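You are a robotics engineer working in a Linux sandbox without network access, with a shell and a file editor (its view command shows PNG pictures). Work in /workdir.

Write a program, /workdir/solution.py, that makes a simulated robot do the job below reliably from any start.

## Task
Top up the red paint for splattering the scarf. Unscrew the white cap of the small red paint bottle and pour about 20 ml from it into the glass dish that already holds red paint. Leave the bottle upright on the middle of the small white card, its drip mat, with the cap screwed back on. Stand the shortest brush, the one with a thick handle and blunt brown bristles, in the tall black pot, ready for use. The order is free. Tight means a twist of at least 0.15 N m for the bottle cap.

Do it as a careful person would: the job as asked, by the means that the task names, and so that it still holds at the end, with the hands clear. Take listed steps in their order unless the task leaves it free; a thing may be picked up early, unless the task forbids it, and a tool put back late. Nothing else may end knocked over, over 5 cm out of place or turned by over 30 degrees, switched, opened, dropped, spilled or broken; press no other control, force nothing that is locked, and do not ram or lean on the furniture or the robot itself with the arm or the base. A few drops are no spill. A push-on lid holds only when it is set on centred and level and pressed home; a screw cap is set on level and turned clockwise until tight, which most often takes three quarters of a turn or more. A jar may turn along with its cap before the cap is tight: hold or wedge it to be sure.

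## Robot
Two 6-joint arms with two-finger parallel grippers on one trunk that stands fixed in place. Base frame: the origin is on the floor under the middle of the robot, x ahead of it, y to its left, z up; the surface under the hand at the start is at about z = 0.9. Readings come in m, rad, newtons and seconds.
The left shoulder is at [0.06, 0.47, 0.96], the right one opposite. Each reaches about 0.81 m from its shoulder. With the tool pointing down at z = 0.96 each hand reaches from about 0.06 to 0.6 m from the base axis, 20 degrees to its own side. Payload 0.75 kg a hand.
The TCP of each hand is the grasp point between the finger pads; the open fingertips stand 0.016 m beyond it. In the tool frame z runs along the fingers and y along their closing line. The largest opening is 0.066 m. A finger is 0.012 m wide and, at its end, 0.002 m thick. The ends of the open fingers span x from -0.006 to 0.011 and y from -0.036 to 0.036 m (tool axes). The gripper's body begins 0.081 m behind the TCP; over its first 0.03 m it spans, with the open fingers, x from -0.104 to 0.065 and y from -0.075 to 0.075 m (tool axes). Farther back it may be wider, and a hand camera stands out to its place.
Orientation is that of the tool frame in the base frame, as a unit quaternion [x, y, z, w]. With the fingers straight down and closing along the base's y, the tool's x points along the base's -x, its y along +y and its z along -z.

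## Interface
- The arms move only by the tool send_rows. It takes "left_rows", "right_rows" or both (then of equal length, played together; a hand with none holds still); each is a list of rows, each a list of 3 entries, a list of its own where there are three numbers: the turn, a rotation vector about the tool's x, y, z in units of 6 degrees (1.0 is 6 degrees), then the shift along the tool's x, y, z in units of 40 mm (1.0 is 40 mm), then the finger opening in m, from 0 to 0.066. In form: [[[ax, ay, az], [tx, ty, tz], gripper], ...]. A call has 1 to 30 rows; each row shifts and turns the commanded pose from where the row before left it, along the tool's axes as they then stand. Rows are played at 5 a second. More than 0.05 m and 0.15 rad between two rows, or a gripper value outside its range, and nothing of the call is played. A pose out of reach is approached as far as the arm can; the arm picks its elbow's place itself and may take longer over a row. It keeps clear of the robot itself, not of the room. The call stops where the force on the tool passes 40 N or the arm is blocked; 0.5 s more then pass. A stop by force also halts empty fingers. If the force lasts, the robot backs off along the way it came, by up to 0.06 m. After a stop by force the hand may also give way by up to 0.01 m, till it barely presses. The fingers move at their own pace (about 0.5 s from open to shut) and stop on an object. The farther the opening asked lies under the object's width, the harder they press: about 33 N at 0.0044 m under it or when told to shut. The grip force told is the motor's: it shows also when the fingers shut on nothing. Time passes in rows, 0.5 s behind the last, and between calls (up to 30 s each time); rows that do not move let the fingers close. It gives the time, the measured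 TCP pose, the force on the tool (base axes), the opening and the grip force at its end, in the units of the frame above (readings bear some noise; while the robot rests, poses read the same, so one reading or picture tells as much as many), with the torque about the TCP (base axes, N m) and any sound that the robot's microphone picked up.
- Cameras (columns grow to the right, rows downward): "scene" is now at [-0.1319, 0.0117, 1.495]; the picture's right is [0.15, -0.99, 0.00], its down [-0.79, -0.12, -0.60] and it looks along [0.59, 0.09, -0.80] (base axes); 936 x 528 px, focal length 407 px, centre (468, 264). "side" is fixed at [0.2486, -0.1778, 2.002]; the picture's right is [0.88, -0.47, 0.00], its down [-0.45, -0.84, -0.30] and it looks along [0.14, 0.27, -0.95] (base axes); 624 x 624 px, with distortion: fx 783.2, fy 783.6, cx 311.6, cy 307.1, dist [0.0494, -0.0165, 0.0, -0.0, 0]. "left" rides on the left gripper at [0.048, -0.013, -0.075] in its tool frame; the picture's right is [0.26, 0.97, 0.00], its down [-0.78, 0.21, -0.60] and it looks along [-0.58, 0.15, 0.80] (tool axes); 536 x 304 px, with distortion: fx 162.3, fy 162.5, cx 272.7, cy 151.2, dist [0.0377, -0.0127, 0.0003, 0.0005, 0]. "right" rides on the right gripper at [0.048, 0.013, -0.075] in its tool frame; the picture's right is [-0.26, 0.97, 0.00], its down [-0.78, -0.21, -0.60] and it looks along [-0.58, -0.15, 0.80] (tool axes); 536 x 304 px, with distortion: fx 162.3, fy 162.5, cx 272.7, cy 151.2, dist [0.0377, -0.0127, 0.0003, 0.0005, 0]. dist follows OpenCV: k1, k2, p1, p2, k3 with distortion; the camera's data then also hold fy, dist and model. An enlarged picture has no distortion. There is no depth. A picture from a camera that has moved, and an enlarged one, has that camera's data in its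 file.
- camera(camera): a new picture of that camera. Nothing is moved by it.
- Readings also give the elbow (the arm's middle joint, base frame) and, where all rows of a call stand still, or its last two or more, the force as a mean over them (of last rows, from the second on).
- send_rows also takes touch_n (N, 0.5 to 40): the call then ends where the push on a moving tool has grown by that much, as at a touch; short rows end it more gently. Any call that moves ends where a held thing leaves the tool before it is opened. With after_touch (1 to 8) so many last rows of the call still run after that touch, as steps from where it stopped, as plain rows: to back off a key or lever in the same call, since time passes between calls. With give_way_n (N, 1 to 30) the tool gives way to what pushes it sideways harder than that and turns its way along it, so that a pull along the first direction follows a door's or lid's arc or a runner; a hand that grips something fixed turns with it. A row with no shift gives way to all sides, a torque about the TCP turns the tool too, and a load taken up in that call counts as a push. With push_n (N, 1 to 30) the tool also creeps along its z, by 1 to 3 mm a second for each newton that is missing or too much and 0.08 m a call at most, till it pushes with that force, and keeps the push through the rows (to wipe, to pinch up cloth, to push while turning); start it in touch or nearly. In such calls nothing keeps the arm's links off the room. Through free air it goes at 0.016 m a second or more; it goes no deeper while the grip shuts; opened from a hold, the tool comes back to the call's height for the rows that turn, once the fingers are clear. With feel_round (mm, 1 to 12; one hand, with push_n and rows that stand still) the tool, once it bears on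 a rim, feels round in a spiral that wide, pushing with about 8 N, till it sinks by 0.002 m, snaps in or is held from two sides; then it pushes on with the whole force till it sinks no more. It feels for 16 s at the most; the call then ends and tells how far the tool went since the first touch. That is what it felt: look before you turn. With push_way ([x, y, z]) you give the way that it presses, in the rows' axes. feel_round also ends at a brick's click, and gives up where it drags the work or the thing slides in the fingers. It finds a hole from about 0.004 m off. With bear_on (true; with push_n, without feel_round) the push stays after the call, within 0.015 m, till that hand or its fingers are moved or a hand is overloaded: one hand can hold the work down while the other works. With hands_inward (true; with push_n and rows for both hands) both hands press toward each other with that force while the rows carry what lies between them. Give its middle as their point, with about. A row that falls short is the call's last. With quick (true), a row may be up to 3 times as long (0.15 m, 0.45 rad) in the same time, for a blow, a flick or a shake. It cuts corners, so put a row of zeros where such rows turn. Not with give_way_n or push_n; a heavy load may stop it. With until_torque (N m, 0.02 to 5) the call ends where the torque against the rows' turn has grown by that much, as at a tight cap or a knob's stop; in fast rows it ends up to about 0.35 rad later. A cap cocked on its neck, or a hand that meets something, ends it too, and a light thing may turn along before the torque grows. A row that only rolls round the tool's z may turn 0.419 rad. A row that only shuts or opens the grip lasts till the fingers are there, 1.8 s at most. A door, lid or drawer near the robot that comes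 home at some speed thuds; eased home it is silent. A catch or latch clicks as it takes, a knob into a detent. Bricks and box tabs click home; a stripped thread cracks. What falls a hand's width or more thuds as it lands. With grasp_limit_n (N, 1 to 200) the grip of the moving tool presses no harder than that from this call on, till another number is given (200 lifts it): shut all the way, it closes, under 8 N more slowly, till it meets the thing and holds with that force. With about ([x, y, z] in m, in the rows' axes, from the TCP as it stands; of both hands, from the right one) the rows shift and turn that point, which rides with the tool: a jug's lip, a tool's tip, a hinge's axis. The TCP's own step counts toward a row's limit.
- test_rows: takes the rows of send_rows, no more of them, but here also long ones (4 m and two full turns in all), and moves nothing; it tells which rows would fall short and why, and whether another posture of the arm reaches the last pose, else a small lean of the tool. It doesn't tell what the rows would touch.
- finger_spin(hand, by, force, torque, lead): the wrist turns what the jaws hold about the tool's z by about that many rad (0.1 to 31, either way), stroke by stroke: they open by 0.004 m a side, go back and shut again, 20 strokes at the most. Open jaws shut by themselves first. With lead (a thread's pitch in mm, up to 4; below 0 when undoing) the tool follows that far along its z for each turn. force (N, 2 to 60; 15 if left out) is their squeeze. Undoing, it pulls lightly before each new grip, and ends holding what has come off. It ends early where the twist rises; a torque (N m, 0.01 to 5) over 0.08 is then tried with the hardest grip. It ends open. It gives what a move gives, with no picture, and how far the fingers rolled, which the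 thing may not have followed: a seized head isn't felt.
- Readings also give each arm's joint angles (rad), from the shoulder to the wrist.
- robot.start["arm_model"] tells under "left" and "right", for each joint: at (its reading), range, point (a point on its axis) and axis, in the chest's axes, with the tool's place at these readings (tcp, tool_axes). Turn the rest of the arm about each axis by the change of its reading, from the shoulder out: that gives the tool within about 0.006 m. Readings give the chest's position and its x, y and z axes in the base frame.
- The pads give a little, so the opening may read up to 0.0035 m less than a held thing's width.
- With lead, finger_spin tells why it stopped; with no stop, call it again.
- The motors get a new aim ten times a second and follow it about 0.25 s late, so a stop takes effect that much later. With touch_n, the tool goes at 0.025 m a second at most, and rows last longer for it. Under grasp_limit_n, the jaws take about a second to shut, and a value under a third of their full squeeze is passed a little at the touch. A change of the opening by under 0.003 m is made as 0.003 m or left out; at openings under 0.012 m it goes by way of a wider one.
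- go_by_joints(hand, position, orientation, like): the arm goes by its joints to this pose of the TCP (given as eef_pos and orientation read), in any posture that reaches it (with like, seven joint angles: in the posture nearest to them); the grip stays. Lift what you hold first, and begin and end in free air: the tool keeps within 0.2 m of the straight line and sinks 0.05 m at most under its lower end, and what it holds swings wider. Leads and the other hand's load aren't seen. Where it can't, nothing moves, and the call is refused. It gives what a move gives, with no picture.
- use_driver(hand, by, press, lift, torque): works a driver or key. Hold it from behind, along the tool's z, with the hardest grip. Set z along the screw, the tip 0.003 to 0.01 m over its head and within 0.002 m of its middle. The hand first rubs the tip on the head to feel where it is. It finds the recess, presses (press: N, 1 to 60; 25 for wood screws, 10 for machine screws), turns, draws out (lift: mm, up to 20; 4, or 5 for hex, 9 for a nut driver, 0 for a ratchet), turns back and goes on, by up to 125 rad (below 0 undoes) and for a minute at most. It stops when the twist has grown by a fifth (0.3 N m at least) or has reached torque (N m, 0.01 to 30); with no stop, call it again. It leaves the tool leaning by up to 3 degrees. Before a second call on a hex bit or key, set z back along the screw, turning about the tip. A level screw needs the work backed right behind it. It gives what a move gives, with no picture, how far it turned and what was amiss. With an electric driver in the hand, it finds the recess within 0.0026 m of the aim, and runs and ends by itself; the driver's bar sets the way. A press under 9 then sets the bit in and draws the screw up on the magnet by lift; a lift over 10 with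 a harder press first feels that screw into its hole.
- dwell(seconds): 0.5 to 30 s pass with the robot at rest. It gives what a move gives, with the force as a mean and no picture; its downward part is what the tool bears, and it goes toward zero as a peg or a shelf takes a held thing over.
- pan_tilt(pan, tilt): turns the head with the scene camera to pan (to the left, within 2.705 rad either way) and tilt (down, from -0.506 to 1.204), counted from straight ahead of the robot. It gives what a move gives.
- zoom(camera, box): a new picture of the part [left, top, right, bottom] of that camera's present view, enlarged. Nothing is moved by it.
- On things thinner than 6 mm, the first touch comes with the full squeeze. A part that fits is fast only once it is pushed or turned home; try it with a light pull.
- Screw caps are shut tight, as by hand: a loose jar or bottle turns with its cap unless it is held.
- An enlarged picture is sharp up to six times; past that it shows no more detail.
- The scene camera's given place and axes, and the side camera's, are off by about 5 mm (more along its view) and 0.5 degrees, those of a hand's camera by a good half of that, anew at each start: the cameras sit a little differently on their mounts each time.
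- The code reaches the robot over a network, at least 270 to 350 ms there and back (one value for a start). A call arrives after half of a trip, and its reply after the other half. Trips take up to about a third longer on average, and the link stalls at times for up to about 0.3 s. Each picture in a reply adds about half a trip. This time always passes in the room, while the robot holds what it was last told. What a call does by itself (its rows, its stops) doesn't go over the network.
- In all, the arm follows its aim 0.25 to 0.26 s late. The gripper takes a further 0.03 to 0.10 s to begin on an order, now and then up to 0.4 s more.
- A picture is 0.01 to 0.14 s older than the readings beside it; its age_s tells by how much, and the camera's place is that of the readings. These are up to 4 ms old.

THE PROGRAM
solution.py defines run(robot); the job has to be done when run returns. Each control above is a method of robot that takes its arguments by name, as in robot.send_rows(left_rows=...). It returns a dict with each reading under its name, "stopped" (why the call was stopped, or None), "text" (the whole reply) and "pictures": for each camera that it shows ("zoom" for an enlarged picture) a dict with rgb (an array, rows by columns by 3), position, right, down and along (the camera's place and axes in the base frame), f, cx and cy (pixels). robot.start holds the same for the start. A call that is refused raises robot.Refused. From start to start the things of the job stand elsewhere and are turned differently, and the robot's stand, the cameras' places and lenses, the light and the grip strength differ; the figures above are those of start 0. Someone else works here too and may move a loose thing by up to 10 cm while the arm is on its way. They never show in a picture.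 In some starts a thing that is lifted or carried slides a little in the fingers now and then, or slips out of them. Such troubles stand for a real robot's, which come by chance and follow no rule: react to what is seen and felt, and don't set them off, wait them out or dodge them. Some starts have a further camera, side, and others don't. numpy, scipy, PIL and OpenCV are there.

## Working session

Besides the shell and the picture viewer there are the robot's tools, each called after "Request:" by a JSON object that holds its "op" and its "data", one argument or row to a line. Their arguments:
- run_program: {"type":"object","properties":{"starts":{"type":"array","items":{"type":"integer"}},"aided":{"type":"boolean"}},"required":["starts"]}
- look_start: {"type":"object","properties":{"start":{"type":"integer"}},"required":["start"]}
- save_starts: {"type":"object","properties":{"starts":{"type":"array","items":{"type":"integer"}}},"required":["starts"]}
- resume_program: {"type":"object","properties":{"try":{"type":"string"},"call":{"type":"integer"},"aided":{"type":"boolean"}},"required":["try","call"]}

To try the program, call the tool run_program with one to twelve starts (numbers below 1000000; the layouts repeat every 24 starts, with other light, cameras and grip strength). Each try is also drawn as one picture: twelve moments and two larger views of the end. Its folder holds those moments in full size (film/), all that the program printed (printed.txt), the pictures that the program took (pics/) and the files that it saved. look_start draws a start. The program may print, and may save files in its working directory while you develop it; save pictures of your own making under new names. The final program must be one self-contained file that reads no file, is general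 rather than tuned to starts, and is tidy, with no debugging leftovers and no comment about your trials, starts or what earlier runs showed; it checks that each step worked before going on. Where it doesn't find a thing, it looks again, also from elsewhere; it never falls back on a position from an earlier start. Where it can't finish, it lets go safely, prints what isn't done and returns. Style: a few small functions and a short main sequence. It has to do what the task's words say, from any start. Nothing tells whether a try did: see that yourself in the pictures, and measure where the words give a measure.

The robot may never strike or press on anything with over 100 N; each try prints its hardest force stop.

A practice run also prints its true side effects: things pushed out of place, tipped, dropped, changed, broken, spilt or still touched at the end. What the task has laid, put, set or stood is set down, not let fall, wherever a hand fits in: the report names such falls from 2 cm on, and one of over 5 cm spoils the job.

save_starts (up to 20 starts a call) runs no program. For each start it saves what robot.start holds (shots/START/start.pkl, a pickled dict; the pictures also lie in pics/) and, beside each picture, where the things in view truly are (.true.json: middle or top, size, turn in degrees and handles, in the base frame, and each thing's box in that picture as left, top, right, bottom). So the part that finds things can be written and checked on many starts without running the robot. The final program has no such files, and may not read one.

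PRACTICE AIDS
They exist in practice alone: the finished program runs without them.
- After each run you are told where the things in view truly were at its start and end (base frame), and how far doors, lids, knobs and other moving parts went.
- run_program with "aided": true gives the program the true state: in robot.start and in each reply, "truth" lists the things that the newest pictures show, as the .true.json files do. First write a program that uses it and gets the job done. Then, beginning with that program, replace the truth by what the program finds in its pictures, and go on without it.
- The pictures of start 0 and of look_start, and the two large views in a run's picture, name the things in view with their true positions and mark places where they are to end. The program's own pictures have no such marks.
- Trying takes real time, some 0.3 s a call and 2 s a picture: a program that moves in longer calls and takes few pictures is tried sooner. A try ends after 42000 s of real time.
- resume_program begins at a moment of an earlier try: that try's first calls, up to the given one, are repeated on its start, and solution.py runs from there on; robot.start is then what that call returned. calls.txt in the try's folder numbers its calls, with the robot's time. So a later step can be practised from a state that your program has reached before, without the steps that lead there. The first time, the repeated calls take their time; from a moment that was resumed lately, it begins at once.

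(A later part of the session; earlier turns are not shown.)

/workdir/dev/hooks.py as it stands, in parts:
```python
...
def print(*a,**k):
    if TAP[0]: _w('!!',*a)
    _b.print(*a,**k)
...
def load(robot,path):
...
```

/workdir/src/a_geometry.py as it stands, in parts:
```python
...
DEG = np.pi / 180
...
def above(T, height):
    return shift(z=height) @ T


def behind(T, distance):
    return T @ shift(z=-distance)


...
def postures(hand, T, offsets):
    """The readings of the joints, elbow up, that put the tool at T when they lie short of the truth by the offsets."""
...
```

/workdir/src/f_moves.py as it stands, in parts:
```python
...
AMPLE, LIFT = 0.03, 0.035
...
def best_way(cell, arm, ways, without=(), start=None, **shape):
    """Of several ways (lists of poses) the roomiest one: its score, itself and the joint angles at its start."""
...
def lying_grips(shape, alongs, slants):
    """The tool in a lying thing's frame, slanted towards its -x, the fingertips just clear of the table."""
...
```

```bash
cd /workdir; cat src/g_brush.py src/h_bottle.py src/i_cap.py
```

```text
# ---------------------------------------------------------------- the brush

FERRULE, HANDLE_END, BRUSH_OPENING = 0.045, -0.0735, JAWS["brush"][0]
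POT_FLOOR, POT_WALL = 0.007, np.c_[circle(38, 0, 48)[:, :2], np.tile([0.0025, 0.125], (48, 1))]


def stands_in_pot(grip):
    """For each lean the lowest pose in the pot's frame at which the hand can let go, and how far the brush then sinks."""
    found = []
    for lean in np.arange(-10, 25, 8) * DEG:
        fits = []
        for offset in np.arange(-24, 25, 4) * MM:
            for drop in np.arange(2, 30, 2) * MM:
                height = POT_FLOOR + drop + (FERRULE - HANDLE_END) * np.cos(lean)
                pose = shift(offset, 0, height) @ turn(1, lean - np.pi / 2) @ shift(-FERRULE, 0, -0.007)
                if gaps(carry(pose, SHAPES["brush"]), POT_WALL).min() < 6 * MM:
                    break
                room = gaps(carry(pose @ grip, hand_balls(BRUSH_OPENING)), POT_WALL).min()
                if room > 4 * MM:
                    fits.append((drop - 0.1 * room - HANDLE_END * (np.cos(lean) - np.cos(27 * DEG)), pose))
                    break
        found += sorted(fits, key=first_item)[:1]
    return found


def plan_stand(cell, arm, grip):
    """The best way to lower the brush into the pot when it is held by this grip."""
    pot, plans = cell.places["pot"][:3, 3], [NO_WAY]
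    for sink, pose in stands_in_pot(grip):
        ends = [shift(*pot) @ turn(2, bearing(arm.hand, pot) + off) @ pose @ grip for off in np.arange(-60, 61, 15) * DEG]
        ways = [[above(T, 0.14), T] for T in ends]
        score, way, q = best_way(cell, arm, ways, ["pot", "brush"], opening=BRUSH_OPENING, loaded=False)
        plans.append((score * np.interp(sink, [0.012, 0.022, 0.04], [1, 0.5, 0.1]), way, q))
    return max(plans, key=first_item)


def lower_into_pot(cell, arm):
    """Carry the brush over the pot, see that both are as planned, and stand it inside on its handle."""
    for _ in range(3):
        way, q = require(plan_stand(cell, arm, inv(arm.in_hand)), "stand the brush in the pot")
        cell.travel(arm, q, ["brush"])
        in_pot = inv(cell.places["pot"]) @ way[1] @ arm.in_hand
        follow_slide(cell, arm)
        survey(cell, "pot")
        goal = arm.tool_for(cell.places["pot"] @ in_pot)
        if np.linalg.norm((goal - way[1])[:3, 3]) < 0.008 and angle_between(goal[:3, 2], way[1][:3, 2]) < 5 * DEG:
            arm.line(above(goal, 0.14), tolerance=3 * MM)
            arm.line(above(goal, 0.03), tolerance=2 * MM)
            arm.line(goal, 0.004, 1.5 * MM)
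            arm.open()
            arm.line(above(behind(arm.pose, 0.04), 0.04), 0.006, 0.01)
            return
    raise Trouble("the brush could not be brought over the pot")


def brush_in_pot(cell):
    """Whether something bright stands in the pot's dark mouth."""
    cell.park()
    survey(cell, "pot")
    view = close_up(cell, "pot", cell.places["pot"])
    mouth = apply(cell.places["pot"], np.vstack([circle(radius, 125, 90) for radius in range(2, 33)]))
    light = sample(view.lab, view.project(mouth))[:, 0]
    log("in pot", np.percentile(light, [10, 50, 90, 96, 98, 99]))  #D
    return np.percentile(light, 99.3) > np.median(light) + 30


def stand_brush(cell):
    """Stand the brush in the pot, bristles up."""
    if not brush_in_pot(cell):
        survey_all(cell)
        grips = lying_grips("brush", [FERRULE], (55, 66, 78, 90))
        lower_into_pot(cell, take_lying(cell, "brush", grips, lambda arm, grip: plan_stand(cell, arm, grip)))
        if not brush_in_pot(cell):
            raise Trouble("the brush is not in the pot")
    del cell.places["brush"]
# ---------------------------------------------------------------- carrying and holding the bottle

CAP_GRIP, SHOULDER_GRIP, BODY_GRIP, POUR_LIFT = 0.095, 0.056, 0.04, 0.066


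def plan_reach(cell, arm, place, pitch, roll):
    """The best way to reach a bottle standing at the place, by its cap if that is on, and to lift it."""
    point = place[:3, 3] + UP * (CAP_GRIP - 2 * MM if cell.looks("bottle") == "bottle" else SHOULDER_GRIP)
    grips = [tool_pose(point, bearing(arm.hand, point) + off, pitch, roll) for off in np.arange(-60, 61, 15) * DEG]
    ways = [[behind(T, 0.07), T, above(T, LIFT)] for T in grips]
    return best_way(cell, arm, ways, ["bottle"], opening=JAWS["bottle"][0])


def take_standing(cell, target):
    """Pick the standing bottle up so that it can be stood at the target, and give the arm."""
    plans = []
    for arm, pitch, roll in product([arm for arm in cell.arms if not arm.holds], np.array([80, 65, 50, 35]) * DEG, (0, np.pi)):
        take, put = (plan_reach(cell, arm, place, pitch, roll) for place in (cell.places["bottle"], target))
        plans.append((min(take[0], put[0]) * (1 + 0.1 * pitch), arm, *take[1:]))
    arm, way, q = require(max(plans, key=first_item), "carry the bottle")
    pick_up(cell, arm, "bottle", way, q)
    return arm


def take_fallen(cell, target):
    """Pick the fallen bottle up by its cap so that it can be stood at the target, and give the arm."""
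    grips = lying_grips("fallen bottle", [0.044], (35, 45, 55))
    arm = take_lying(cell, "bottle", grips, lambda arm, grip: plan_put(cell, arm, "bottle", inv(FALLEN_AXIS) @ grip, target))
    arm.holds, arm.in_hand = "bottle", arm.in_hand @ FALLEN_AXIS
    return arm


def carry_bottle(cell, target):
    """Stand the bottle at the target, and see that it stands."""
    take = take_fallen if cell.looks("bottle") in LYING else take_standing
    put_down(cell, take(cell, target), target)
    survey_all(cell)
    if cell.looks("bottle") in LYING:
        raise Trouble("the bottle has fallen over")


def plan_hold(cell, place):
    """The best way for the left hand to the body of a bottle at the place, if the right one can turn its cap there."""
    grips = [tool_pose(place[:3, 3] + UP * BODY_GRIP, heading, 0.03) for heading in np.arange(-20, 11, 10) * DEG]
    score, way, q = best_way(cell, cell.left, [[behind(T, 0.06), T] for T in grips], ["bottle"], opening=OPEN)
    top = tool_pose(place[:3, 3] + UP * CAP_GRIP, 0, np.pi / 2)
    spin = best_way(cell, cell.right, [[above(top, 0.08), top]], ["bottle"], opening=OPEN)[0]
    swept = gaps(np.array([[*top[:3, 3] + UP * 0.1, 0.125]]), cell.obstacles(["bottle"])[1:]).min()
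    inset = (inv(cell.places["table edge"]) @ place)[0, 3]
    return min(score, spin, swept, 2 * (inset - 0.02)) + 0.3 * min(score, spin), way, q


def work_spot(cell):
    """A free spot near the table's edge, where both hands can get at the bottle."""
    spots = [cell.near_edge(0.04, y) for y in np.arange(-0.2, 0.06, 0.02)]
    others = cell.obstacles(["bottle"])[1:]
    return max(spots, key=lambda spot: min(plan_hold(cell, spot)[0], gaps(carry(spot, BOTTLE_BALLS), others).min()))


def hold_bottle(cell):
    """Bring the bottle to the work spot and take its body in the left hand."""
    arm = cell.left
    survey_all(cell)
    spot = work_spot(cell)
    if cell.looks("bottle") in LYING or plan_hold(cell, cell.places["bottle"])[0] < 0.6 * plan_hold(cell, spot)[0]:
        carry_bottle(cell, spot)
    cell.spot = cell.places["bottle"]
    grasp(cell, arm, "bottle", *require(plan_hold(cell, cell.spot), "hold the bottle"), "body")
    arm.holds, arm.stand, cell.grip = "bottle", arm.pose, arm.in_hand


def follow_base(cell):
    """See by where its red begins how far the held bottle has slid along its axis. Tells whether it is still well held."""
    arm, heights = cell.left, np.arange(-40, 24, 0.5)
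    view = cell.snapshot(arm)
    arm.check_hold()
    red = redness(view, apply(arm.thing, grid(0, 0, heights))[:, None] + circle(5, 0, 6)).mean(1)
    steps = [red[i:i + 10].mean() - red[i - 16:i].mean() for i in range(16, len(red) - 10)]
    if max(steps) > 0.3:
        arm.in_hand = arm.in_hand @ shift(z=heights[16 + np.argmax(steps)] * MM)
    down, _, outwards = (arm.in_hand - cell.grip)[:3, 3]
    log("base", down / MM, outwards / MM, max(steps), arm.opening, truth_in_hand(arm))  #D
    return abs(down) < 0.011 and outwards > -0.005


def stand_held_bottle(cell):
    """Stand the bottle that the left hand holds where it was taken, without letting go."""
    arm = cell.left
    if arm.thing[2, 3] > TABLE + 0.01:
        arm.line(above(arm.stand, POUR_LIFT), 0.015, 0.01)
        follow_base(cell)
        goal = shift(*(arm.stand @ (cell.grip - arm.in_hand))[:3, 3]) @ arm.stand
        arm.line(above(goal, 0.018), tolerance=3 * MM)
        arm.sink(above(goal, -0.006))
    arm.check_hold()


def regrip_bottle(cell):
    """Stand the bottle down, see where it stands, and take it afresh as at first."""
    arm = cell.left
    stand_held_bottle(cell)
    stand, guess = arm.stand, shift(*(arm.thing - arm.stand @ cell.grip)[:2, 3]) @ cell.spot
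    arm.open()
    place, held = fit_on_table(cell.zoom(guess[:3, 3] + UP * 0.07, 0.06), cell.looks("bottle"), guess)
    log("regrip", (place - guess)[:2, 3] / MM, (place - cell.spot)[:2, 3] / MM, held, truth("paint bottle"))  #D
    if held < 0.45 or apart(place, guess) > 0.015:
        raise Trouble("the bottle does not stand where it was put")
    arm.line(shift(*(place - cell.spot)[:2, 3]) @ stand, 0.004, 1.5 * MM)
    arm.shut()
    log("regripped", arm.opening)  #D
    arm.check_hold()
    arm.holds, arm.stand, arm.in_hand, cell.places["bottle"] = "bottle", stand, cell.grip, place


def place_bottle(cell):
    """Stand the bottle on the middle of the card and see that it is there."""
    def placed_well():
        log("on card", apart(cell.places["bottle"], cell.places["card"]) / MM)  #D
        return cell.looks("bottle") not in LYING and apart(cell.places["bottle"], cell.places["card"]) < 0.006
    survey_all(cell)
    if not placed_well():
        carry_bottle(cell, cell.places["card"])
    if not placed_well():
        raise Trouble("the bottle is not on the middle of the card")
# ---------------------------------------------------------------- the cap

SEAT, CAP_MIDDLE = shift(z=0.0769), shift(z=0.008)
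THREAD_PITCH, STROKE_END, LONG_STROKE_END, TIGHT = 0.0033, 2.65, 2.9, 0.22


def straight_down(arm, point, roll):
    """The joint angles at which the tool points down at the point, with the last joint at this angle, or None."""
    found = [q for spin in (0, np.pi) for q in arm.postures(tool_pose(point, spin, np.pi / 2)) if abs(q[3]) < 1.5]
    return np.r_[found[0][:5], roll] if found else None


def over_bottle(cell, height, roll):
    q = straight_down(cell.right, cell.places["bottle"][:3, 3] + UP * (CAP_GRIP + height), roll)
    if q is None:
        raise Trouble("the right hand cannot get over the bottle")
    return q


def regrip_cap(cell, angle):
    """Let go of the cap, roll back to the angle and take hold again, centring on it by sight."""
    arm = cell.right
    arm.open(0.044)
    arm.roll(angle, rate=0.25)
    cell.places["bottle"] = shift(*arm.pose[:2, 3], TABLE)
    close_on(cell, arm, "bottle", shift(z=CAP_GRIP) @ shift(*-arm.pose[:3, 3]) @ arm.pose, "cap")
    arm.in_hand = arm.in_hand @ SEAT


def unscrew(arm):
    while arm.q[5] > 0.15 - LONG_STROKE_END:
        before = arm.q[5]
        if arm.roll(-LONG_STROKE_END, THREAD_PITCH) or arm.q[5] > before - 0.05:
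            raise Trouble("the cap does not turn")


def cap_gap(cell):
    """See by all three cameras where the bottle and the cap are in the hands. Gives the cap's height over its seat."""
    left, right = cell.arms
    views = [cell.snapshot(left), cell.snapshot(right), cell.zoom(left.pose[:3, 3] + UP * 0.06, 0.05)][::-1]
    left.check_hold()
    right.check_hold()
    spread, pivots = [0.004, 0.004, 0.004, 0.03, 0.03, 1e-6], (SEAT @ CAP_MIDDLE, CAP_MIDDLE)
    poses, held = fit_poses(views, [(OUTLINES["open bottle"], left.thing, spread, pivots[0]),
                                    (OUTLINES["cap"], right.thing, spread, pivots[1])], 16)
    log("pair", held, (poses[1] @ pivots[1] - poses[0] @ pivots[0])[:3, 3] / MM, poses[0][:3, 2], poses[1][:3, 2], poses[0][2, 3])  #D
    if min(held) < 0.38:
        raise Trouble("the cap and the bottle's neck cannot be made out")
    left.in_hand = inv(left.pose) @ upright(poses[0], poses[0] @ pivots[0]) @ inv(pivots[0])
    right.in_hand = inv(right.pose) @ poses[1]
    return (right.thing - left.thing @ SEAT)[2, 3]


def lift_cap(cell):
    """Try the cap with a short pull and, if the bottle stays behind, lift it off. Tells whether it came."""
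    left, right = cell.arms
    start, level = right.pose, left.pose[2, 3]
    right.line(above(start, 0.01), 0.003, 0.004)
    log("pull", (left.pose[2, 3] - level) / MM, (right.pose - start)[2, 3] / MM)  #D
    if (right.pose - start)[2, 3] - (left.pose[2, 3] - level) < 0.005:
        right.line(start, 0.003, 2 * MM)
        return False
    right.line(above(start, 0.032), 0.005, 2 * MM)
    right.holds, cell.shapes["bottle"] = "cap", "open bottle"
    if cap_gap(cell) < 0.02:
        raise Trouble("the cap is not clear of the neck")
    return True


def take_cap_off(cell):
    """Grasp the cap of the held bottle and turn it till it comes off."""
    arm = cell.right
    cell.places["bottle"] = shift(*cell.left.thing[:2, 3], TABLE)
    q = over_bottle(cell, 0.07, LONG_STROKE_END)
    grasp(cell, arm, "bottle", [arm.pose_at(q), above(arm.pose_at(q), -0.07)], q, "cap")
    arm.in_hand = arm.in_hand @ SEAT
    for _ in range(3):
        unscrew(arm)
        if lift_cap(cell):
            return
        regrip_cap(cell, LONG_STROKE_END)
    raise Trouble("the cap does not come off")


def raise_cap(cell):
    """Lift the held cap straight up till it is well above the bottle's neck."""
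    cell.right.line(above(cell.right.pose, TABLE + 0.127 - cell.right.thing[2, 3]), 0.006, 0.01)


def plan_cap_spot(cell):
    """The way down to a free part of the table, out of the bottle's way, and the joint angles at its top."""
    arm, plans = cell.right, [NO_WAY]
    for x, y in product((0.06, 0.1), (0.2, 0.25, 0.3, 0.35, 0.4)):
        q = straight_down(arm, cell.near_edge(x, cell.spot[1, 3] - y)[:3, 3] + UP * 0.13, -STROKE_END)
        if q is not None:
            score, way, _ = best_way(cell, arm, [[arm.pose_at(q), above(arm.pose_at(q), -0.1)]], ["table"], q)
            plans.append((score * (1 + 0.2 * y), way, q))
    return require(max(plans, key=first_item), "take the cap aside")


def hold_cap_aside(cell):
    """If the held cap is near the bottle, take it away and hold it low over the table."""
    if cell.right.holds == "cap" and apart(cell.right.pose, cell.spot) < 0.12:
        way, q = plan_cap_spot(cell)
        raise_cap(cell)
        cell.travel(cell.right, q, ["bottle"])
        cell.right.line(way[1])


def put_cap_down(cell):
    hold_cap_aside(cell)
    put_down(cell, cell.right, shift(*plan_cap_spot(cell)[0][1][:2, 3], TABLE))


def pick_cap_up(cell):
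    """Find the cap on the table and take it from straight above."""
    cell.park(cell.right)
    survey(cell, "cap")
    grips = [tool_pose(cell.places["cap"][:3, 3] + UP * 0.018, spin, np.pi / 2) for spin in np.arange(0, 360, 30) * DEG]
    ways = [[behind(T, 0.07), T] for T in grips]
    way, q = require(best_way(cell, cell.right, ways, ["cap", "table"], opening=JAWS["cap"][0]), "take the cap")
    pick_up(cell, cell.right, "cap", way, q)
    del cell.places["cap"]


def hold_cap_square(cell):
    """Have the cap in the right hand, square and deep enough between the fingers, if need be by way of the table."""
    arm = cell.right
    if arm.holds:
        follow_slide(cell, arm)
        if angle_between(arm.in_hand[:3, 2], -UP) > 5 * DEG or abs(arm.in_hand[0, 3]) > 0.006 or arm.in_hand[2, 3] > 0.024:
            put_cap_down(cell)
    if not arm.holds:
        pick_cap_up(cell)


def open_bottle(cell):
    """Leave the bottle open in the left hand."""
    if not cell.left.holds:
        hold_bottle(cell)
    elif not cell.right.holds and cell.left.thing[2, 3] < TABLE + 0.01:
        neck = apply(shift(*cell.left.thing[:3, 3]), grid(-9, [-3, 0, 3], [82, 86]))
        cell.shapes["bottle"] = "open bottle" if redness(cell.overview(), neck).mean() > 0.5 else "bottle"
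        regrip_bottle(cell)
    if cell.looks("bottle") == "bottle":
        take_cap_off(cell)


def lower_cap(cell):
    """Lower the cap level over the neck, centring it by sight, gently past the rim. Tells whether it got to the thread."""
    left, right = cell.arms

    def over_seat(gap):
        return right.tool_for(above(upright(right.thing, left.thing @ SEAT), gap))
    cell.travel(right, over_bottle(cell, 0.05, -STROKE_END), ["bottle"])
    right.line(over_seat(0.05), tolerance=2 * MM)
    for gap, press in np.array([(34, 12), (25, 10), (11, 7), (2, 13)]) * MM:
        right.sink(over_seat(gap), 0.0013, press)
        if cap_gap(cell) > gap + 0.005:
            return False
    return True


def set_cap_on(cell):
    for _ in range(6):
        hold_cap_square(cell)
        raise_cap(cell)
        if lower_cap(cell):
            cell.right.holds, cell.shapes["bottle"] = None, "bottle"
            return
        raise_cap(cell)
    raise Trouble("the cap does not go onto the neck")


def tighten(cell):
    """Turn the cap clockwise till it resists, and a little further. Gives the angle that it took."""
    arm, turned = cell.right, 0
    for _ in range(8):
        if arm.q[5] > STROKE_END - 0.2:
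            regrip_cap(cell, 0.2 - STROKE_END)
        before = arm.q[5]
        stopped = arm.roll(STROKE_END, THREAD_PITCH, until_torque=TIGHT)
        turned += arm.q[5] - before
        if stopped:
            arm.roll(arm.q[5] + 0.2, rate=0.03)
        log("tighten", turned, arm.torque, bool(stopped))  #D
        if stopped and arm.torque > TIGHT:
            return turned
    raise Trouble("the cap does not get tight")


def close_bottle(cell):
    """Screw the cap back on. One that binds early is cocked, and one that stays high is not home."""
    open_bottle(cell)
    hold_cap_aside(cell)
    regrip_bottle(cell)
    set_cap_on(cell)
    if tighten(cell) < 3.8 or cap_gap(cell) > 0.007:
        raise Trouble("the cap went on crooked")
    let_go(cell.right)
```

```bash
cd /workdir; cat src/j_pour.py src/k_main.py; ls dev; cat dev/build.py; cat dev/hooks.py 2>/dev/null
```

```text
# ---------------------------------------------------------------- pouring

LIP = shift(0.01, 0, 0.094)
DISH_RADIUS, WANTED = 0.0313, 20.0
ML_PER_M, ML_PER_DEGREE = np.pi * DISH_RADIUS**2 * 1e6, 2.5


def pour_pose(dish, heading, lean, tilt):
    """The bottle with its lip over the dish, its x axis along the heading, then tilted towards heading + lean."""
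    height = np.interp(tilt / DEG, [0, 45, 60, 70, 80, 100], [160, 108, 84, 71, 63, 60]) * MM
    return shift(*dish[:3, 3]) @ turn(2, heading + lean) @ shift(-0.006, 0, height) @ turn(1, tilt) @ inv(LIP) @ turn(2, -lean)


def far_wall(view, dish, heights):
    """Points on the far side of the dish's inner wall, by height and direction."""
    away = np.arctan2(*(dish - view.pose)[1::-1, 3]) + np.linspace(-50, 50, 41) * DEG
    ring = DISH_RADIUS * np.stack([np.cos(away), np.sin(away), 0 * away], 1)
    return dish[:3, 3] + ring + heights[:, None, None] * UP


def paint_level(cell):
    """The height of the paint in the dish: the lowest edge that runs all along the far wall."""
    view = cell.zoom(cell.places["dish"][:3, 3] + UP * 0.02, 0.04)
    dish, held = fit_on_table(view, "dish", cell.places["dish"], 20)
    heights = np.arange(8, 33, 0.1) * MM
    wall = sample(view.lab, view.project(far_wall(view, dish, heights)))
    edge = np.minimum(np.linalg.norm(wall[10:] - wall[:-10], axis=2), 15).mean(1)
    peaks = [i for i in range(8, len(edge) - 8) if edge[i] > 4.5 and edge[i] == edge[i - 8:i + 9].max()]
    log("level", held, [(heights[i + 5] / MM, edge[i]) for i in peaks])  #D
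    if held < 0.55 or not peaks or apart(dish, cell.places["dish"]) > 0.004:
        raise Trouble("the paint in the dish cannot be seen where it was")
    near = slice(peaks[0] - 8, peaks[0] + 9)
    return np.average(heights[5:][near], weights=np.maximum(edge[near] - 0.6 * edge[peaks[0]], 0))


def hides_dish(cell, q):
    """Whether the left arm at these joint angles is between the head and the dish."""
    view = copy(cell.camera)
    view.blockers = carry(inv(view.pose), cell.left.balls(q)) + [0, 0, 0, 0.015]
    return view.hidden(apply(inv(view.pose) @ cell.places["dish"], circle(34, 30, 16))).any()


def plan_pour(cell):
    """The tool's pose for a tilt of the bottle over the dish, and an upright pose beside it that leaves the dish in view."""
    arm, dish = cell.left, cell.places["dish"]
    facing = turn(2, -np.arctan2(*arm.in_hand[2, 1::-1]))
    plans = []
    for heading, lean in product(np.arange(-60, 31, 15) * DEG, np.arange(-60, 61, 15) * DEG):
        def tilted(tilt, heading=heading, lean=lean):
            return arm.tool_for(pour_pose(dish, heading, lean, tilt) @ facing)
        way = [arm.pose] + [tilted(tilt * DEG) for tilt in (0, 25, 45, 60, 80, 105)]
        plans.append((best_way(cell, arm, [way], ["bottle"], arm.q)[0] * (1 - 0.05 * abs(heading)), tilted))
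    for score, tilted in sorted(plans, key=first_item, reverse=True)[:8]:
        sides = [shift(x, y) @ tilted(0) for y in (-0.1, 0.1, -0.14, 0.14, 0.18) for x in (-0.04, 0)]
        sides = [T for T in sides if not any(hides_dish(cell, q) for q in arm.postures(T))]
        aside, way, _ = best_way(cell, arm, [[arm.pose, T, tilted(0)] for T in sides], ["bottle"], arm.q)
        log("pour plan", score, aside, np.array(tilted.__defaults__) / DEG)  #D
        if min(score, aside) > 0.004:
            return tilted, way[1]
    raise Trouble("there is no room to pour")


def check_dish_below(cell):
    """Make sure by the left hand's camera that the paint is still under the bottle."""
    view = cell.snapshot(cell.left)
    view.blockers = np.vstack([view.blockers, carry(inv(view.pose) @ cell.left.thing, BOTTLE_BALLS + [0, 0, 0, 3 * MM])])
    paint = apply(cell.places["dish"], np.vstack([circle(radius, 18, 16) for radius in (8, 16, 24)]))
    paint = paint[view.inside(view.project(paint)) & ~view.hidden(apply(inv(view.pose), paint))]
    cell.left.check_hold()
    log("dish below", len(paint), len(paint) and redness(view, paint).mean())  #D
    if len(paint) > 8 and redness(view, paint).mean() < 0.35:
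        raise Trouble("the dish is not under the bottle")


def pour_portion(cell, tilted, aside):
    """Tilt the bottle a step further over the dish for a moment and bring it back upright beside it."""
    arm = cell.left
    try:
        arm.trace(between(arm.pose, tilted(0), 0.015, 0.06) + [tilted(a) for a in np.linspace(5, 25, 5) * DEG])
        check_dish_below(cell)
        angles = np.r_[np.linspace(25 * DEG, cell.tilt - 11 * DEG, 14)[1:], cell.tilt - np.array([8, 5, 3, 1.5, 0.5, 0]) * DEG]
        arm.trace([tilted(a) for a in angles])
        arm.wait(1.5)
        log("tilt", cell.tilt / DEG, twist(inv(tilted(cell.tilt)) @ arm.pose) / MM, truth("paint bottle"))  #D
    finally:
        angles = np.linspace(angle_between(arm.thing[:3, 2], UP), 0, 16)[1:]
        arm.trace([tilted(a) for a in angles] + between(tilted(0), aside, 0.015, 0.06))


def pour_portions(cell):
    """Pour at growing tilts, reading the dish's level in between. Tells whether enough is in, not if the bottle has slid."""
    arm = cell.left
    arm.line(above(arm.stand, POUR_LIFT), 0.015, 0.01)
    survey(cell, "dish")
    tilted, aside = plan_pour(cell)
    arm.line(aside, 0.015, 0.01)
    missing = np.inf
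    while True:
        level = paint_level(cell)
        cell.first_level = cell.first_level or level
        before, missing = missing, WANTED - (level - cell.first_level) * ML_PER_M
        log("poured", WANTED - missing)  #D
        if missing < 2:
            return True
        if cell.tilt > 115 * DEG:
            raise Trouble("the bottle gives no more paint")
        if not follow_base(cell):
            return False
        cell.tilt += np.clip((missing - 0.5) / ML_PER_DEGREE, 1.5 if before - missing < 0.5 else 0, 6) * DEG
        pour_portion(cell, tilted, aside)


def pour(cell):
    """Pour the wanted amount into the dish, taking the bottle afresh whenever it has slid in the fingers."""
    open_bottle(cell)
    hold_cap_aside(cell)
    for _ in range(10):
        if pour_portions(cell):
            return
        regrip_bottle(cell)
        cell.tilt -= 3 * DEG
    raise Trouble("the bottle keeps sliding in the fingers")
# ---------------------------------------------------------------- the job

def withdraw(cell, arm):
    """Open an empty hand, draw it back from what it is near and park it."""
    if not arm.grip or cell.room(arm)(arm.q) < 0.01:
        with suppress(Trouble):
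            let_go(arm)
    cell.park(arm)


def recover(cell):
    """After a mishap, put a carried brush or bottle back and get empty hands out of the way."""
    for arm in cell.arms[::-1]:
        with suppress(Trouble):
            arm.wait()
            arm.check_hold()
        with suppress(Trouble):
            if arm.holds and arm.holds != "cap" and arm.stand is None:
                put_down(cell, arm, cell.places[kind(arm.holds)], look=False)
            if not arm.holds:
                withdraw(cell, arm)


def free_hands(cell):
    """Set down the cap, if it is still held, and the bottle, and take the hands away."""
    if cell.right.holds == "cap":
        put_cap_down(cell)
    withdraw(cell, cell.right)
    if cell.left.stand is not None:
        stand_held_bottle(cell)
    withdraw(cell, cell.left)


def attempt(cell, step, tries=5):
    """Do a step, recovering from mishaps in between. Tells whether it worked."""
    if skip(step):  #D
        return True  #D
    for _ in range(tries):
        try:
            save(cell, step)  #D
            step(cell)
            return True
        except (Trouble, cell.robot.Refused) as trouble:
            print(f"{step.__name__}: {trouble}")
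            recover(cell)
    return False


def run(robot):
    robot = Tap(robot)  #D
    cell = Cell(robot)
    cell = resumed(cell)  #D
    ready = attempt(cell, prepare)
    brush = ready and attempt(cell, stand_brush)
    cell.loose.remove("brush")
    opened = ready and attempt(cell, open_bottle)
    poured = opened and attempt(cell, pour)
    closed = opened and attempt(cell, close_bottle)
    clear = attempt(cell, free_hands)
    placed = ready and clear and (closed or not opened) and attempt(cell, place_bottle)
    results = {"standing the brush in the pot": brush, "pouring the paint": poured, "screwing the cap back on": closed,
               "standing the bottle on the card": placed, "taking the hands clear": clear}
    undone = [what for what, done in results.items() if not done]
    print("Not done: " + ", ".join(undone) if undone else "The job is done.")
__pycache__
bs.pkl
build.py
camfit.pkl
camfit2.pkl
core.py
core_old.py
e1.py
e2.py
e3.py
e4.py
e5.py
e6.py
e7.py
e8.py
ed.py
efit.py
fm.py
hooks.py
lib0.py
m.png
m0.png
m1.png
m1.py
mont.py
off.py
pm.py
pv.py
src_v1
src_v2
src_v3
src_v4
t1.py
t10.py
t11.py
t12.py
t13.py
t14.py
t15.py
t16.py
t17.py
t18.py
t19.py
t2.py
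t20.py
t21.py
t22.py
t23.py
t24.py
t25.py
t26.py
t27.py
t28.py
t29.py
t3.py
t30.py
t4.py
t5.py
t6.py
t7.py
t8.py
t9.py
x1.py
x2.py
x3.py
"""build.py [final | RUN CALL]: solution.py as one file, with or without the development hooks"""
import sys,glob,re
parts=[open(f).read().strip('\n') for f in sorted(glob.glob('/workdir/src/*.py'))]
s='\n\n\n'.join(parts)+'\n'
if sys.argv[1:]==['final']: s=''.join(l for l in s.splitlines(True) if not l.rstrip().endswith('#D'))
else: s+='\n\n'+open('/workdir/dev/hooks.py').read()
if len(sys.argv)>2: s+=f'\nRESUME[0]="{glob.glob(f"/workdir/runs/{sys.argv[1]}/c{int(sys.argv[2]):04d}_*.pkl")[0]}"\n'
open('/workdir/solution.py','w').write(s)
import pickle, time as _time
np.set_printoptions(precision=2, suppress=True, linewidth=170, legacy='1.25')
NM={'card':'blank gift card','pot':'brush pot','dish':'red paint dish','bottle':'paint bottle','brush':'stencil brush'}
TAP=[None]; SKETCH=[True]
def _f(a):
    if isinstance(a,float) or isinstance(a,np.floating): return f'{a:.4g}'
    if isinstance(a,np.ndarray): return np.array2string(a,precision=3 if abs(a).max()<1.01 else 1)
    if isinstance(a,(list,tuple)): return '['+' '.join(_f(b) for b in a)+']'
    return str(a)
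import builtins as _b
def _w(*a):
    if not TAP[0]: return _b.print(*a)
    with open('log.txt','a') as f: _b.print(*a,file=f)
def log(*a): _w(f'[{TAP[0].n if TAP[0] else 0}]',*map(_f,a))
def print(*a,**k):
    if TAP[0]: _w('!!',*a)
    _b.print(*a,**k)
def truth(name):
    t=TAP[0].truth.get(name); return t and (t['centre'],t['yaw'],t['tilt'])
def sketch(sightings,x):
    if not (TAP[0] and SKETCH[0]): return
    views=[]
    for v,_,_ in sightings:
        if not any(v is w for w in views): views.append(v)
    ims=[]
    for v in views:
        px=np.vstack([expected_edges(v,o,p(x))[1] for w,o,p in sightings if w is v])
        im=v.rgb[...,::-1].copy()
        for a in px: cv2.circle(im,tuple(np.round(a*8).astype(int)),9,(0,255,0),-1,cv2.LINE_AA,3)
        c=(px.min(0)+px.max(0))/2 if len(px) else v.size/2; h=int(min(max(150,np.ptp(px,axis=0).max()*.65 if len(px) else 999),v.size[1]/2))
        c=np.clip(c,h,v.size-h).astype(int)
        ims.append(cv2.resize(im[c[1]-h:c[1]+h,c[0]-h:c[0]+h],(330,330),interpolation=cv2.INTER_AREA))
    TAP[0].k+=1; cv2.imwrite(f'fit_{TAP[0].n:04d}_{TAP[0].k:03d}.jpg',np.hstack(ims))
class Tap:
    """counts calls, keeps the newest truth"""
    def __init__(s,robot,n=0): s._r=robot; s.n=n; s.k=0; s.start=robot.start; s.Refused=robot.Refused; s.truth={}; s.last=None; s._t(robot.start); TAP[0]=s
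    def _t(s,r):
        seen=set()
        for t in r.get('truth',[]):
            if t['name'] not in seen: s.truth[t['name']]=t; seen.add(t['name'])
    def __getattr__(s,k):
        if k.startswith('_'): raise AttributeError(k)
        f=getattr(s._r,k)
        def g(**kw):
            s.n+=1; r=f(**kw); s._t(r)
            if 'time_s' in r and 'left_opening' in r: s.last=r
            if r.get('stopped'): _w(f'[{s.n}] {k} STOPPED:',str(r['stopped'])[:200])
            for key in r:
                if 'sound' in key or 'heard' in key: _w(f'[{s.n}] SOUND',key,r[key])
            return r
        return g
RESUME=[None]; FIRST=[None]; INJECT={}
def skip(step):
    if FIRST[0] and step.__name__!=FIRST[0]: return True
    FIRST[0]=None; return False
def resumed(cell):
    if not RESUME[0]: return cell
    FIRST[0]=RESUME[0].split('/')[-1][6:-4]
    cell=load(cell.robot._r,RESUME[0])
    if 'brush' not in cell.loose: cell.loose.append('brush')
    return cell
def truth_in_hand(arm):
    t=TAP[0].truth.get({**NM,'cap':'bottle cap'}.get(kind(arm.holds or 'x')))
    return t and ('true',apply(inv(arm.pose),np.array(t['centre']))/MM,t['tilt'])
def save(cell,step):
    r=cell.robot; name=f'c{r.n:04d}_{step.__name__}'
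    d={k:v for k,v in vars(cell).items() if k not in('robot','left','right','arms')}
    arms=[{k:v for k,v in vars(a).items() if k not in('robot','twin')} for a in cell.arms]
    d['camera']=cell.camera and vars(cell.camera); d['earlier']=cell.earlier and vars(cell.earlier)
    pickle.dump((d,arms,r.n,r.truth),open(name+'.pkl','wb'))
    _w('==',name,'call',r.n,'t',r.last and r.last['time_s'])
def load(robot,path):
    d,arms,n,truth=pickle.load(open(path,'rb'))
    r=None
    if robot is not None: r=Tap(robot,n); r.truth={**truth,**r.truth}
    cell=Cell.__new__(Cell); vars(cell).update(d); cell.robot=r; old='shapes' not in d
    for k in('camera','earlier'):
        v=None
        if d.get(k): v=View.__new__(View); vars(v).update(d[k])
        setattr(cell,k,v)
    cell.left,cell.right=cell.arms=Arm.__new__(Arm),Arm.__new__(Arm)
    for a,v,t in zip(cell.arms,arms,cell.arms[::-1]): vars(a).update(v); a.robot=r; a.twin=t
    if old:
        cell.shapes={'bottle':'open bottle'} if d.get('uncapped') else {}; cell.spot=cell.places.get('bottle'); cell.grip=cell.left.in_hand
        for a in cell.arms:
            a.width=a.opening; a.stand=None
            if a.holds=='body': a.holds='bottle'; a.stand=d['hold']
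    return cell

TRAIL=[]
def trail_text():
    t=' '.join(f'({a:.1f} {b:.1f} {c:.1f})' for a,b,c in TRAIL[-7:]); n=len(TRAIL); TRAIL.clear(); return f'n={n} '+t
def dump(arm,views):
    pickle.dump((arm.holds,arm.pose,arm.in_hand,[{k:v for k,v in vars(w).items() if k!='lab'} for w in views],truth_in_hand(arm)),open(f'h{TAP[0].n:04d}_{arm.holds}.dump','wb'))
```

```bash
cd /workdir; cat dev/core.py dev/ed.py; ls runs/035_start19 | head -40; head -40 runs/035_start19/log.txt; nproc
```

```text
import glob as _g
for _f in sorted(_g.glob('/workdir/src/*.py'))+['/workdir/dev/hooks.py']:
    exec(compile(open(_f).read(), _f, 'exec'))
def edit(p,*pairs):
    p='/workdir/src/'+p; s=open(p).read()
    for a,b in zip(pairs[::2],pairs[1::2]):
        assert s.count(a)==1,(p,s.count(a),a)
        s=s.replace(a,b)
    open(p,'w').write(s)
def func(p,name,new,indent=''):
    """replace the function (or method) with this name"""
    import re
    p='/workdir/src/'+p; s=open(p).read()
    m=re.search(r'^'+indent+'def '+name+r'\(.*?(?=^'+(indent+r'(?:def |@)|^\S' if indent else r'(?:def |class |#|[A-Z][A-Z_, ]* = )')+r'|\Z)',s,re.M|re.S)
    tail='\n\n' if indent else '\n\n\n'
    s=s[:m.start()]+(new.strip('\n')+tail if new.strip() else '')+s[m.end():]
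    open(p,'w').write(s.rstrip('\n')+'\n')
c0177_open_bottle.pkl
c0188_open_bottle.pkl
c0199_open_bottle.pkl
c0210_open_bottle.pkl
c0221_open_bottle.pkl
c0232_free_hands.pkl
c0232_place_bottle.pkl
c0243_place_bottle.pkl
c0254_place_bottle.pkl
c0265_place_bottle.pkl
c0276_place_bottle.pkl
calls.txt
film
film.png
fit_0179_001.jpg
fit_0180_002.jpg
fit_0181_003.jpg
fit_0182_004.jpg
fit_0183_005.jpg
fit_0184_006.jpg
fit_0185_007.jpg
fit_0186_008.jpg
fit_0186_009.jpg
fit_0186_010.jpg
fit_0190_011.jpg
fit_0191_012.jpg
fit_0192_013.jpg
fit_0193_014.jpg
fit_0194_015.jpg
fit_0195_016.jpg
fit_0196_017.jpg
fit_0197_018.jpg
fit_0197_019.jpg
fit_0201_020.jpg
fit_0202_021.jpg
fit_0203_022.jpg
fit_0204_023.jpg
fit_0205_024.jpg
fit_0206_025.jpg
fit_0207_026.jpg
== c0177_open_bottle call 177 t None
[181] search table edge 0.8571 [ 0.247 -0.442]
[182] search card 0.9994 [ 0.429 -0.037]
[183] search pot 0.8646 [ 0.594 -0.053]
[184] search dish 0.821 [0.507 0.142]
[186] search fallen bottle 0.365 [ 0.54  -0.113]
[186] lying plans bottle 0 0
!! open_bottle: there is no room to take the bottle
== c0188_open_bottle call 188 t 381.5
[192] search table edge 0.8779 [ 0.247 -0.446]
[193] search card 0.9994 [ 0.429 -0.037]
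[194] search pot 0.8151 [ 0.594 -0.053]
[195] search dish 0.8229 [0.507 0.142]
[197] search fallen bottle 0.4198 [ 0.54  -0.113]
[197] lying plans bottle 0 0
!! open_bottle: there is no room to take the bottle
== c0199_open_bottle call 199 t 395.7
[203] search table edge 0.8449 [ 0.247 -0.438]
[204] search card 0.9994 [ 0.429 -0.037]
[205] search pot 0.8099 [ 0.594 -0.053]
[206] search dish 0.8234 [0.507 0.142]
[208] search fallen bottle 0.4258 [ 0.54  -0.113]
[208] lying plans bottle 0 0
!! open_bottle: there is no room to take the bottle
== c0210_open_bottle call 210 t 410.4
[214] search table edge 0.8521 [ 0.247 -0.438]
[215] search card 0.9994 [ 0.429 -0.037]
[216] search pot 0.8381 [ 0.594 -0.053]
[217] search dish 0.824 [0.507 0.142]
[219] search fallen bottle 0.373 [ 0.54  -0.113]
[219] lying plans bottle 0 0
!! open_bottle: there is no room to take the bottle
== c0221_open_bottle call 221 t 425.3
[225] search table edge 0.8544 [ 0.247 -0.438]
[226] search card 0.9994 [ 0.429 -0.037]
[227] search pot 0.8614 [ 0.594 -0.053]
[228] search dish 0.8225 [0.507 0.142]
[230] search fallen bottle 0.4372 [ 0.54  -0.113]
[230] lying plans bottle 0 0
!! open_bottle: there is no room to take the bottle
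2
```

```bash
cd /workdir/dev; cat > t31.py <<'E'
from core import *
cell=load(None,'/workdir/runs/035_start19/c0188_open_bottle.pkl')
print({k:(v[:2,3],np.arctan2(v[1,0],v[0,0])/DEG) for k,v in cell.places.items()}, cell.shapes, len(cell.clutter))
P=cell.places['bottle']
print(cell.clutter[np.argsort(np.linalg.norm(cell.clutter[:,:2]-P[:2,3],axis=1))[:8]])
for arm in cell.arms:
  for al in (0.037,-0.015,-0.035):
    for sl in (50,70,90,110,125,140):
      row=[]
      for g in lying_grips('fallen bottle',[al],[sl]):
        T=P@g
        way=[[behind(T,0.07),T,above(T,LIFT)]]
        row+= [best_way(cell,arm,way,w,opening=0.054)[0] for w in (['bottle','table'],['bottle','table','clutter'],['bottle','table','clutter','pot'])]+[len(arm.postures(T))]
      print(arm.hand,al,sl,np.array(row)*1000)
E
python t31.py; ls ../runs/035_start19/pics | head
```

```text
{'table edge': (array([ 0.25, -0.44]), 0.4594966801774096), 'card': (array([ 0.43, -0.04]), 0.3874285651087351), 'pot': (array([ 0.59, -0.05]), 3.765538134149153e-15), 'dish': (array([0.51, 0.14]), 1.6146162616796863e-15), 'bottle': (array([ 0.54, -0.11]), -31.976423496971876)} {'table edge': 'table edge', 'card': 'card', 'pot': 'pot', 'dish': 'dish', 'bottle': 'fallen bottle'} 73
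[[ 0.61 -0.19  0.01  1.07]
 [ 0.61 -0.2   0.01  1.07]
 [ 0.62 -0.2   0.01  1.07]
 [ 0.61 -0.21  0.01  1.07]
 [ 0.62 -0.21  0.01  1.07]
 [ 0.64 -0.21  0.01  1.07]
 [ 0.65 -0.21  0.01  1.07]
 [ 0.64 -0.22  0.01  1.07]]
left 0.037 50 [0 0 0 0 0 0 0 0]
left 0.037 70 [0 0 0 0 0 0 0 0]
left 0.037 90 [0 0 0 0 0 0 0 0]
left 0.037 110 [0 0 0 0 0 0 0 0]
left 0.037 125 [0 0 0 0 0 0 0 0]
left 0.037 140 [0 0 0 0 0 0 0 0]
left -0.015 50 [0 0 0 0 0 0 0 0]
left -0.015 70 [0 0 0 0 0 0 0 0]
left -0.015 90 [0 0 0 0 0 0 0 0]
left -0.015 110 [0 0 0 0 0 0 0 0]
left -0.015 125 [0 0 0 0 0 0 0 0]
left -0.015 140 [   0    0    0 2000    0    0    0    0]
left -0.035 50 [0 0 0 0 0 0 0 0]
left -0.035 70 [0 0 0 0 0 0 0 0]
left -0.035 90 [0 0 0 0 0 0 0 0]
left -0.035 110 [0 0 0 0 0 0 0 0]
left -0.035 125 [0 0 0 0 0 0 0 0]
left -0.035 140 [  10.75   10.75   10.75 2000.      5.2     5.2     5.2  2000.  ]
right 0.037 50 [0 0 0 0 0 0 0 0]
right 0.037 70 [0 0 0 0 0 0 0 0]
right 0.037 90 [0 0 0 0 0 0 0 0]
right 0.037 110 [   0    0    0 2000    0    0    0 2000]
right 0.037 125 [   0    0    0 2000    0    0    0 2000]
right 0.037 140 [   0    0    0 2000    0    0    0 2000]
right -0.015 50 [0 0 0 0 0 0 0 0]
right -0.015 70 [0 0 0 0 0 0 0 0]
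right -0.015 90 [0 0 0 0 0 0 0 0]
right -0.015 110 [   0    0    0 2000    0    0    0 2000]
right -0.015 125 [   0    0    0 2000    0    0    0 2000]
right -0.015 140 [   0    0    0 2000    0    0    0 2000]
right -0.035 50 [0 0 0 0 0 0 0 0]
right -0.035 70 [0 0 0 0 0 0 0 0]
right -0.035 90 [   0    0    0 1000    0    0    0    0]
right -0.035 110 [   0    0    0 2000    0    0    0 2000]
right -0.035 125 [  11.56   11.56   11.56 2000.     10.41   10.41   10.41 2000.  ]
right -0.035 140 [  11.43   11.43   11.43 2000.     11.23   11.23   11.23 2000.  ]
212_zoom.json
212_zoom.png
213_zoom.json
213_zoom.png
215_zoom.json
215_zoom.png
216_zoom.json
216_zoom.png
217_zoom.json
217_zoom.png
```

View /workdir/runs/035_start19/film.png

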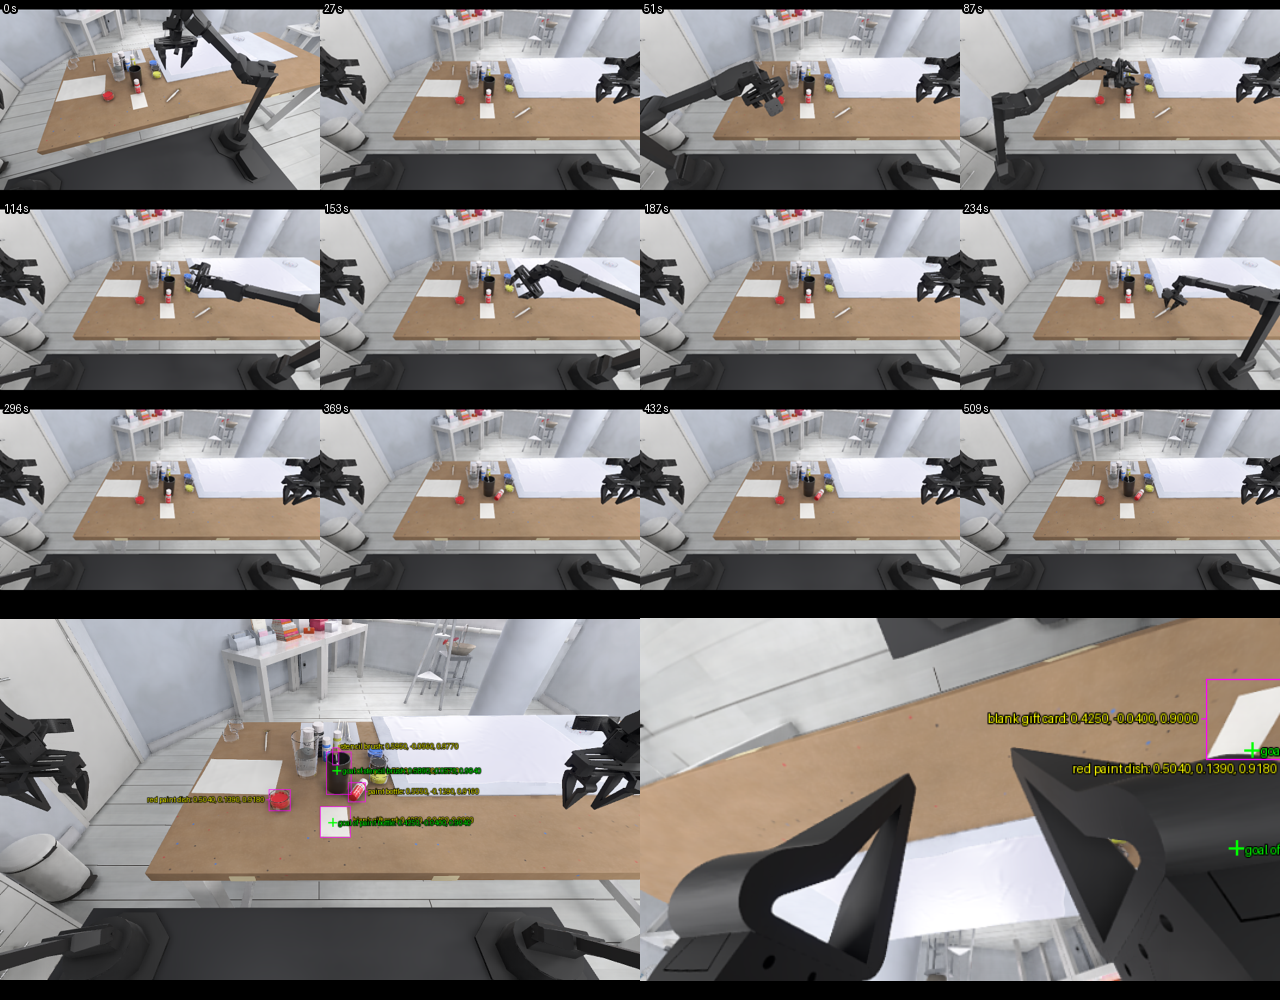

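```bash
cd /workdir/runs/035_start19; ls fit_0186* fit_0197* fit_0208*; python - <<'E'
import cv2,glob,numpy as np
fs=sorted(glob.glob('fit_0186*')+glob.glob('fit_0197*')+glob.glob('fit_0208*'))
cv2.imwrite('/workdir/dev/m.png',cv2.resize(np.hstack([cv2.imread(f) for f in fs[:4]]),None,fx=1.2,fy=1.2))
E
cat printed.txt | tail -30
```

```text
fit_0186_008.jpg
fit_0186_009.jpg
fit_0186_010.jpg
fit_0197_018.jpg
fit_0197_019.jpg
fit_0208_027.jpg
fit_0208_028.jpg
open_bottle: there is no room to take the bottle
open_bottle: there is no room to take the bottle
open_bottle: there is no room to take the bottle
open_bottle: there is no room to take the bottle
open_bottle: there is no room to take the bottle
place_bottle: there is no room to take the bottle
place_bottle: there is no room to take the bottle
place_bottle: there is no room to take the bottle
place_bottle: there is no room to take the bottle
place_bottle: there is no room to take the bottle
Not done: pouring the paint, screwing the cap back on, standing the bottle on the card
```

View /workdir/dev/m.png

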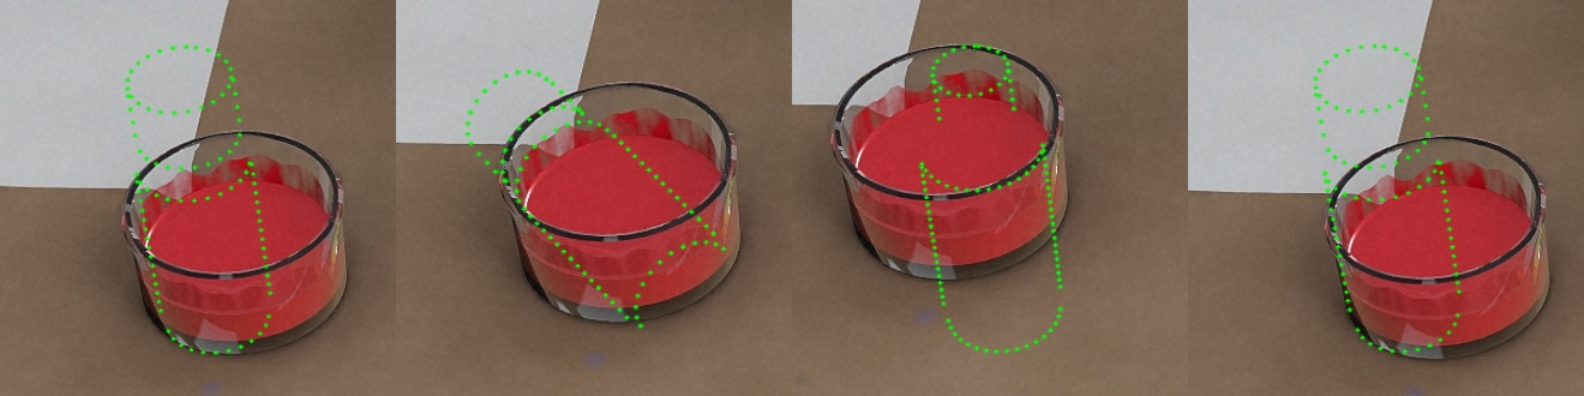

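```bash
cd /workdir/runs/035_start19; python - <<'E'
import cv2,glob,numpy as np
fs=sorted(glob.glob('fit_0185*')+glob.glob('fit_0196*')+glob.glob('fit_0207*'))
cv2.imwrite('/workdir/dev/m.png',cv2.resize(np.hstack([cv2.imread(f) for f in fs[:4]]),None,fx=1.5,fy=1.5))
E

```

```text
(no output)
```

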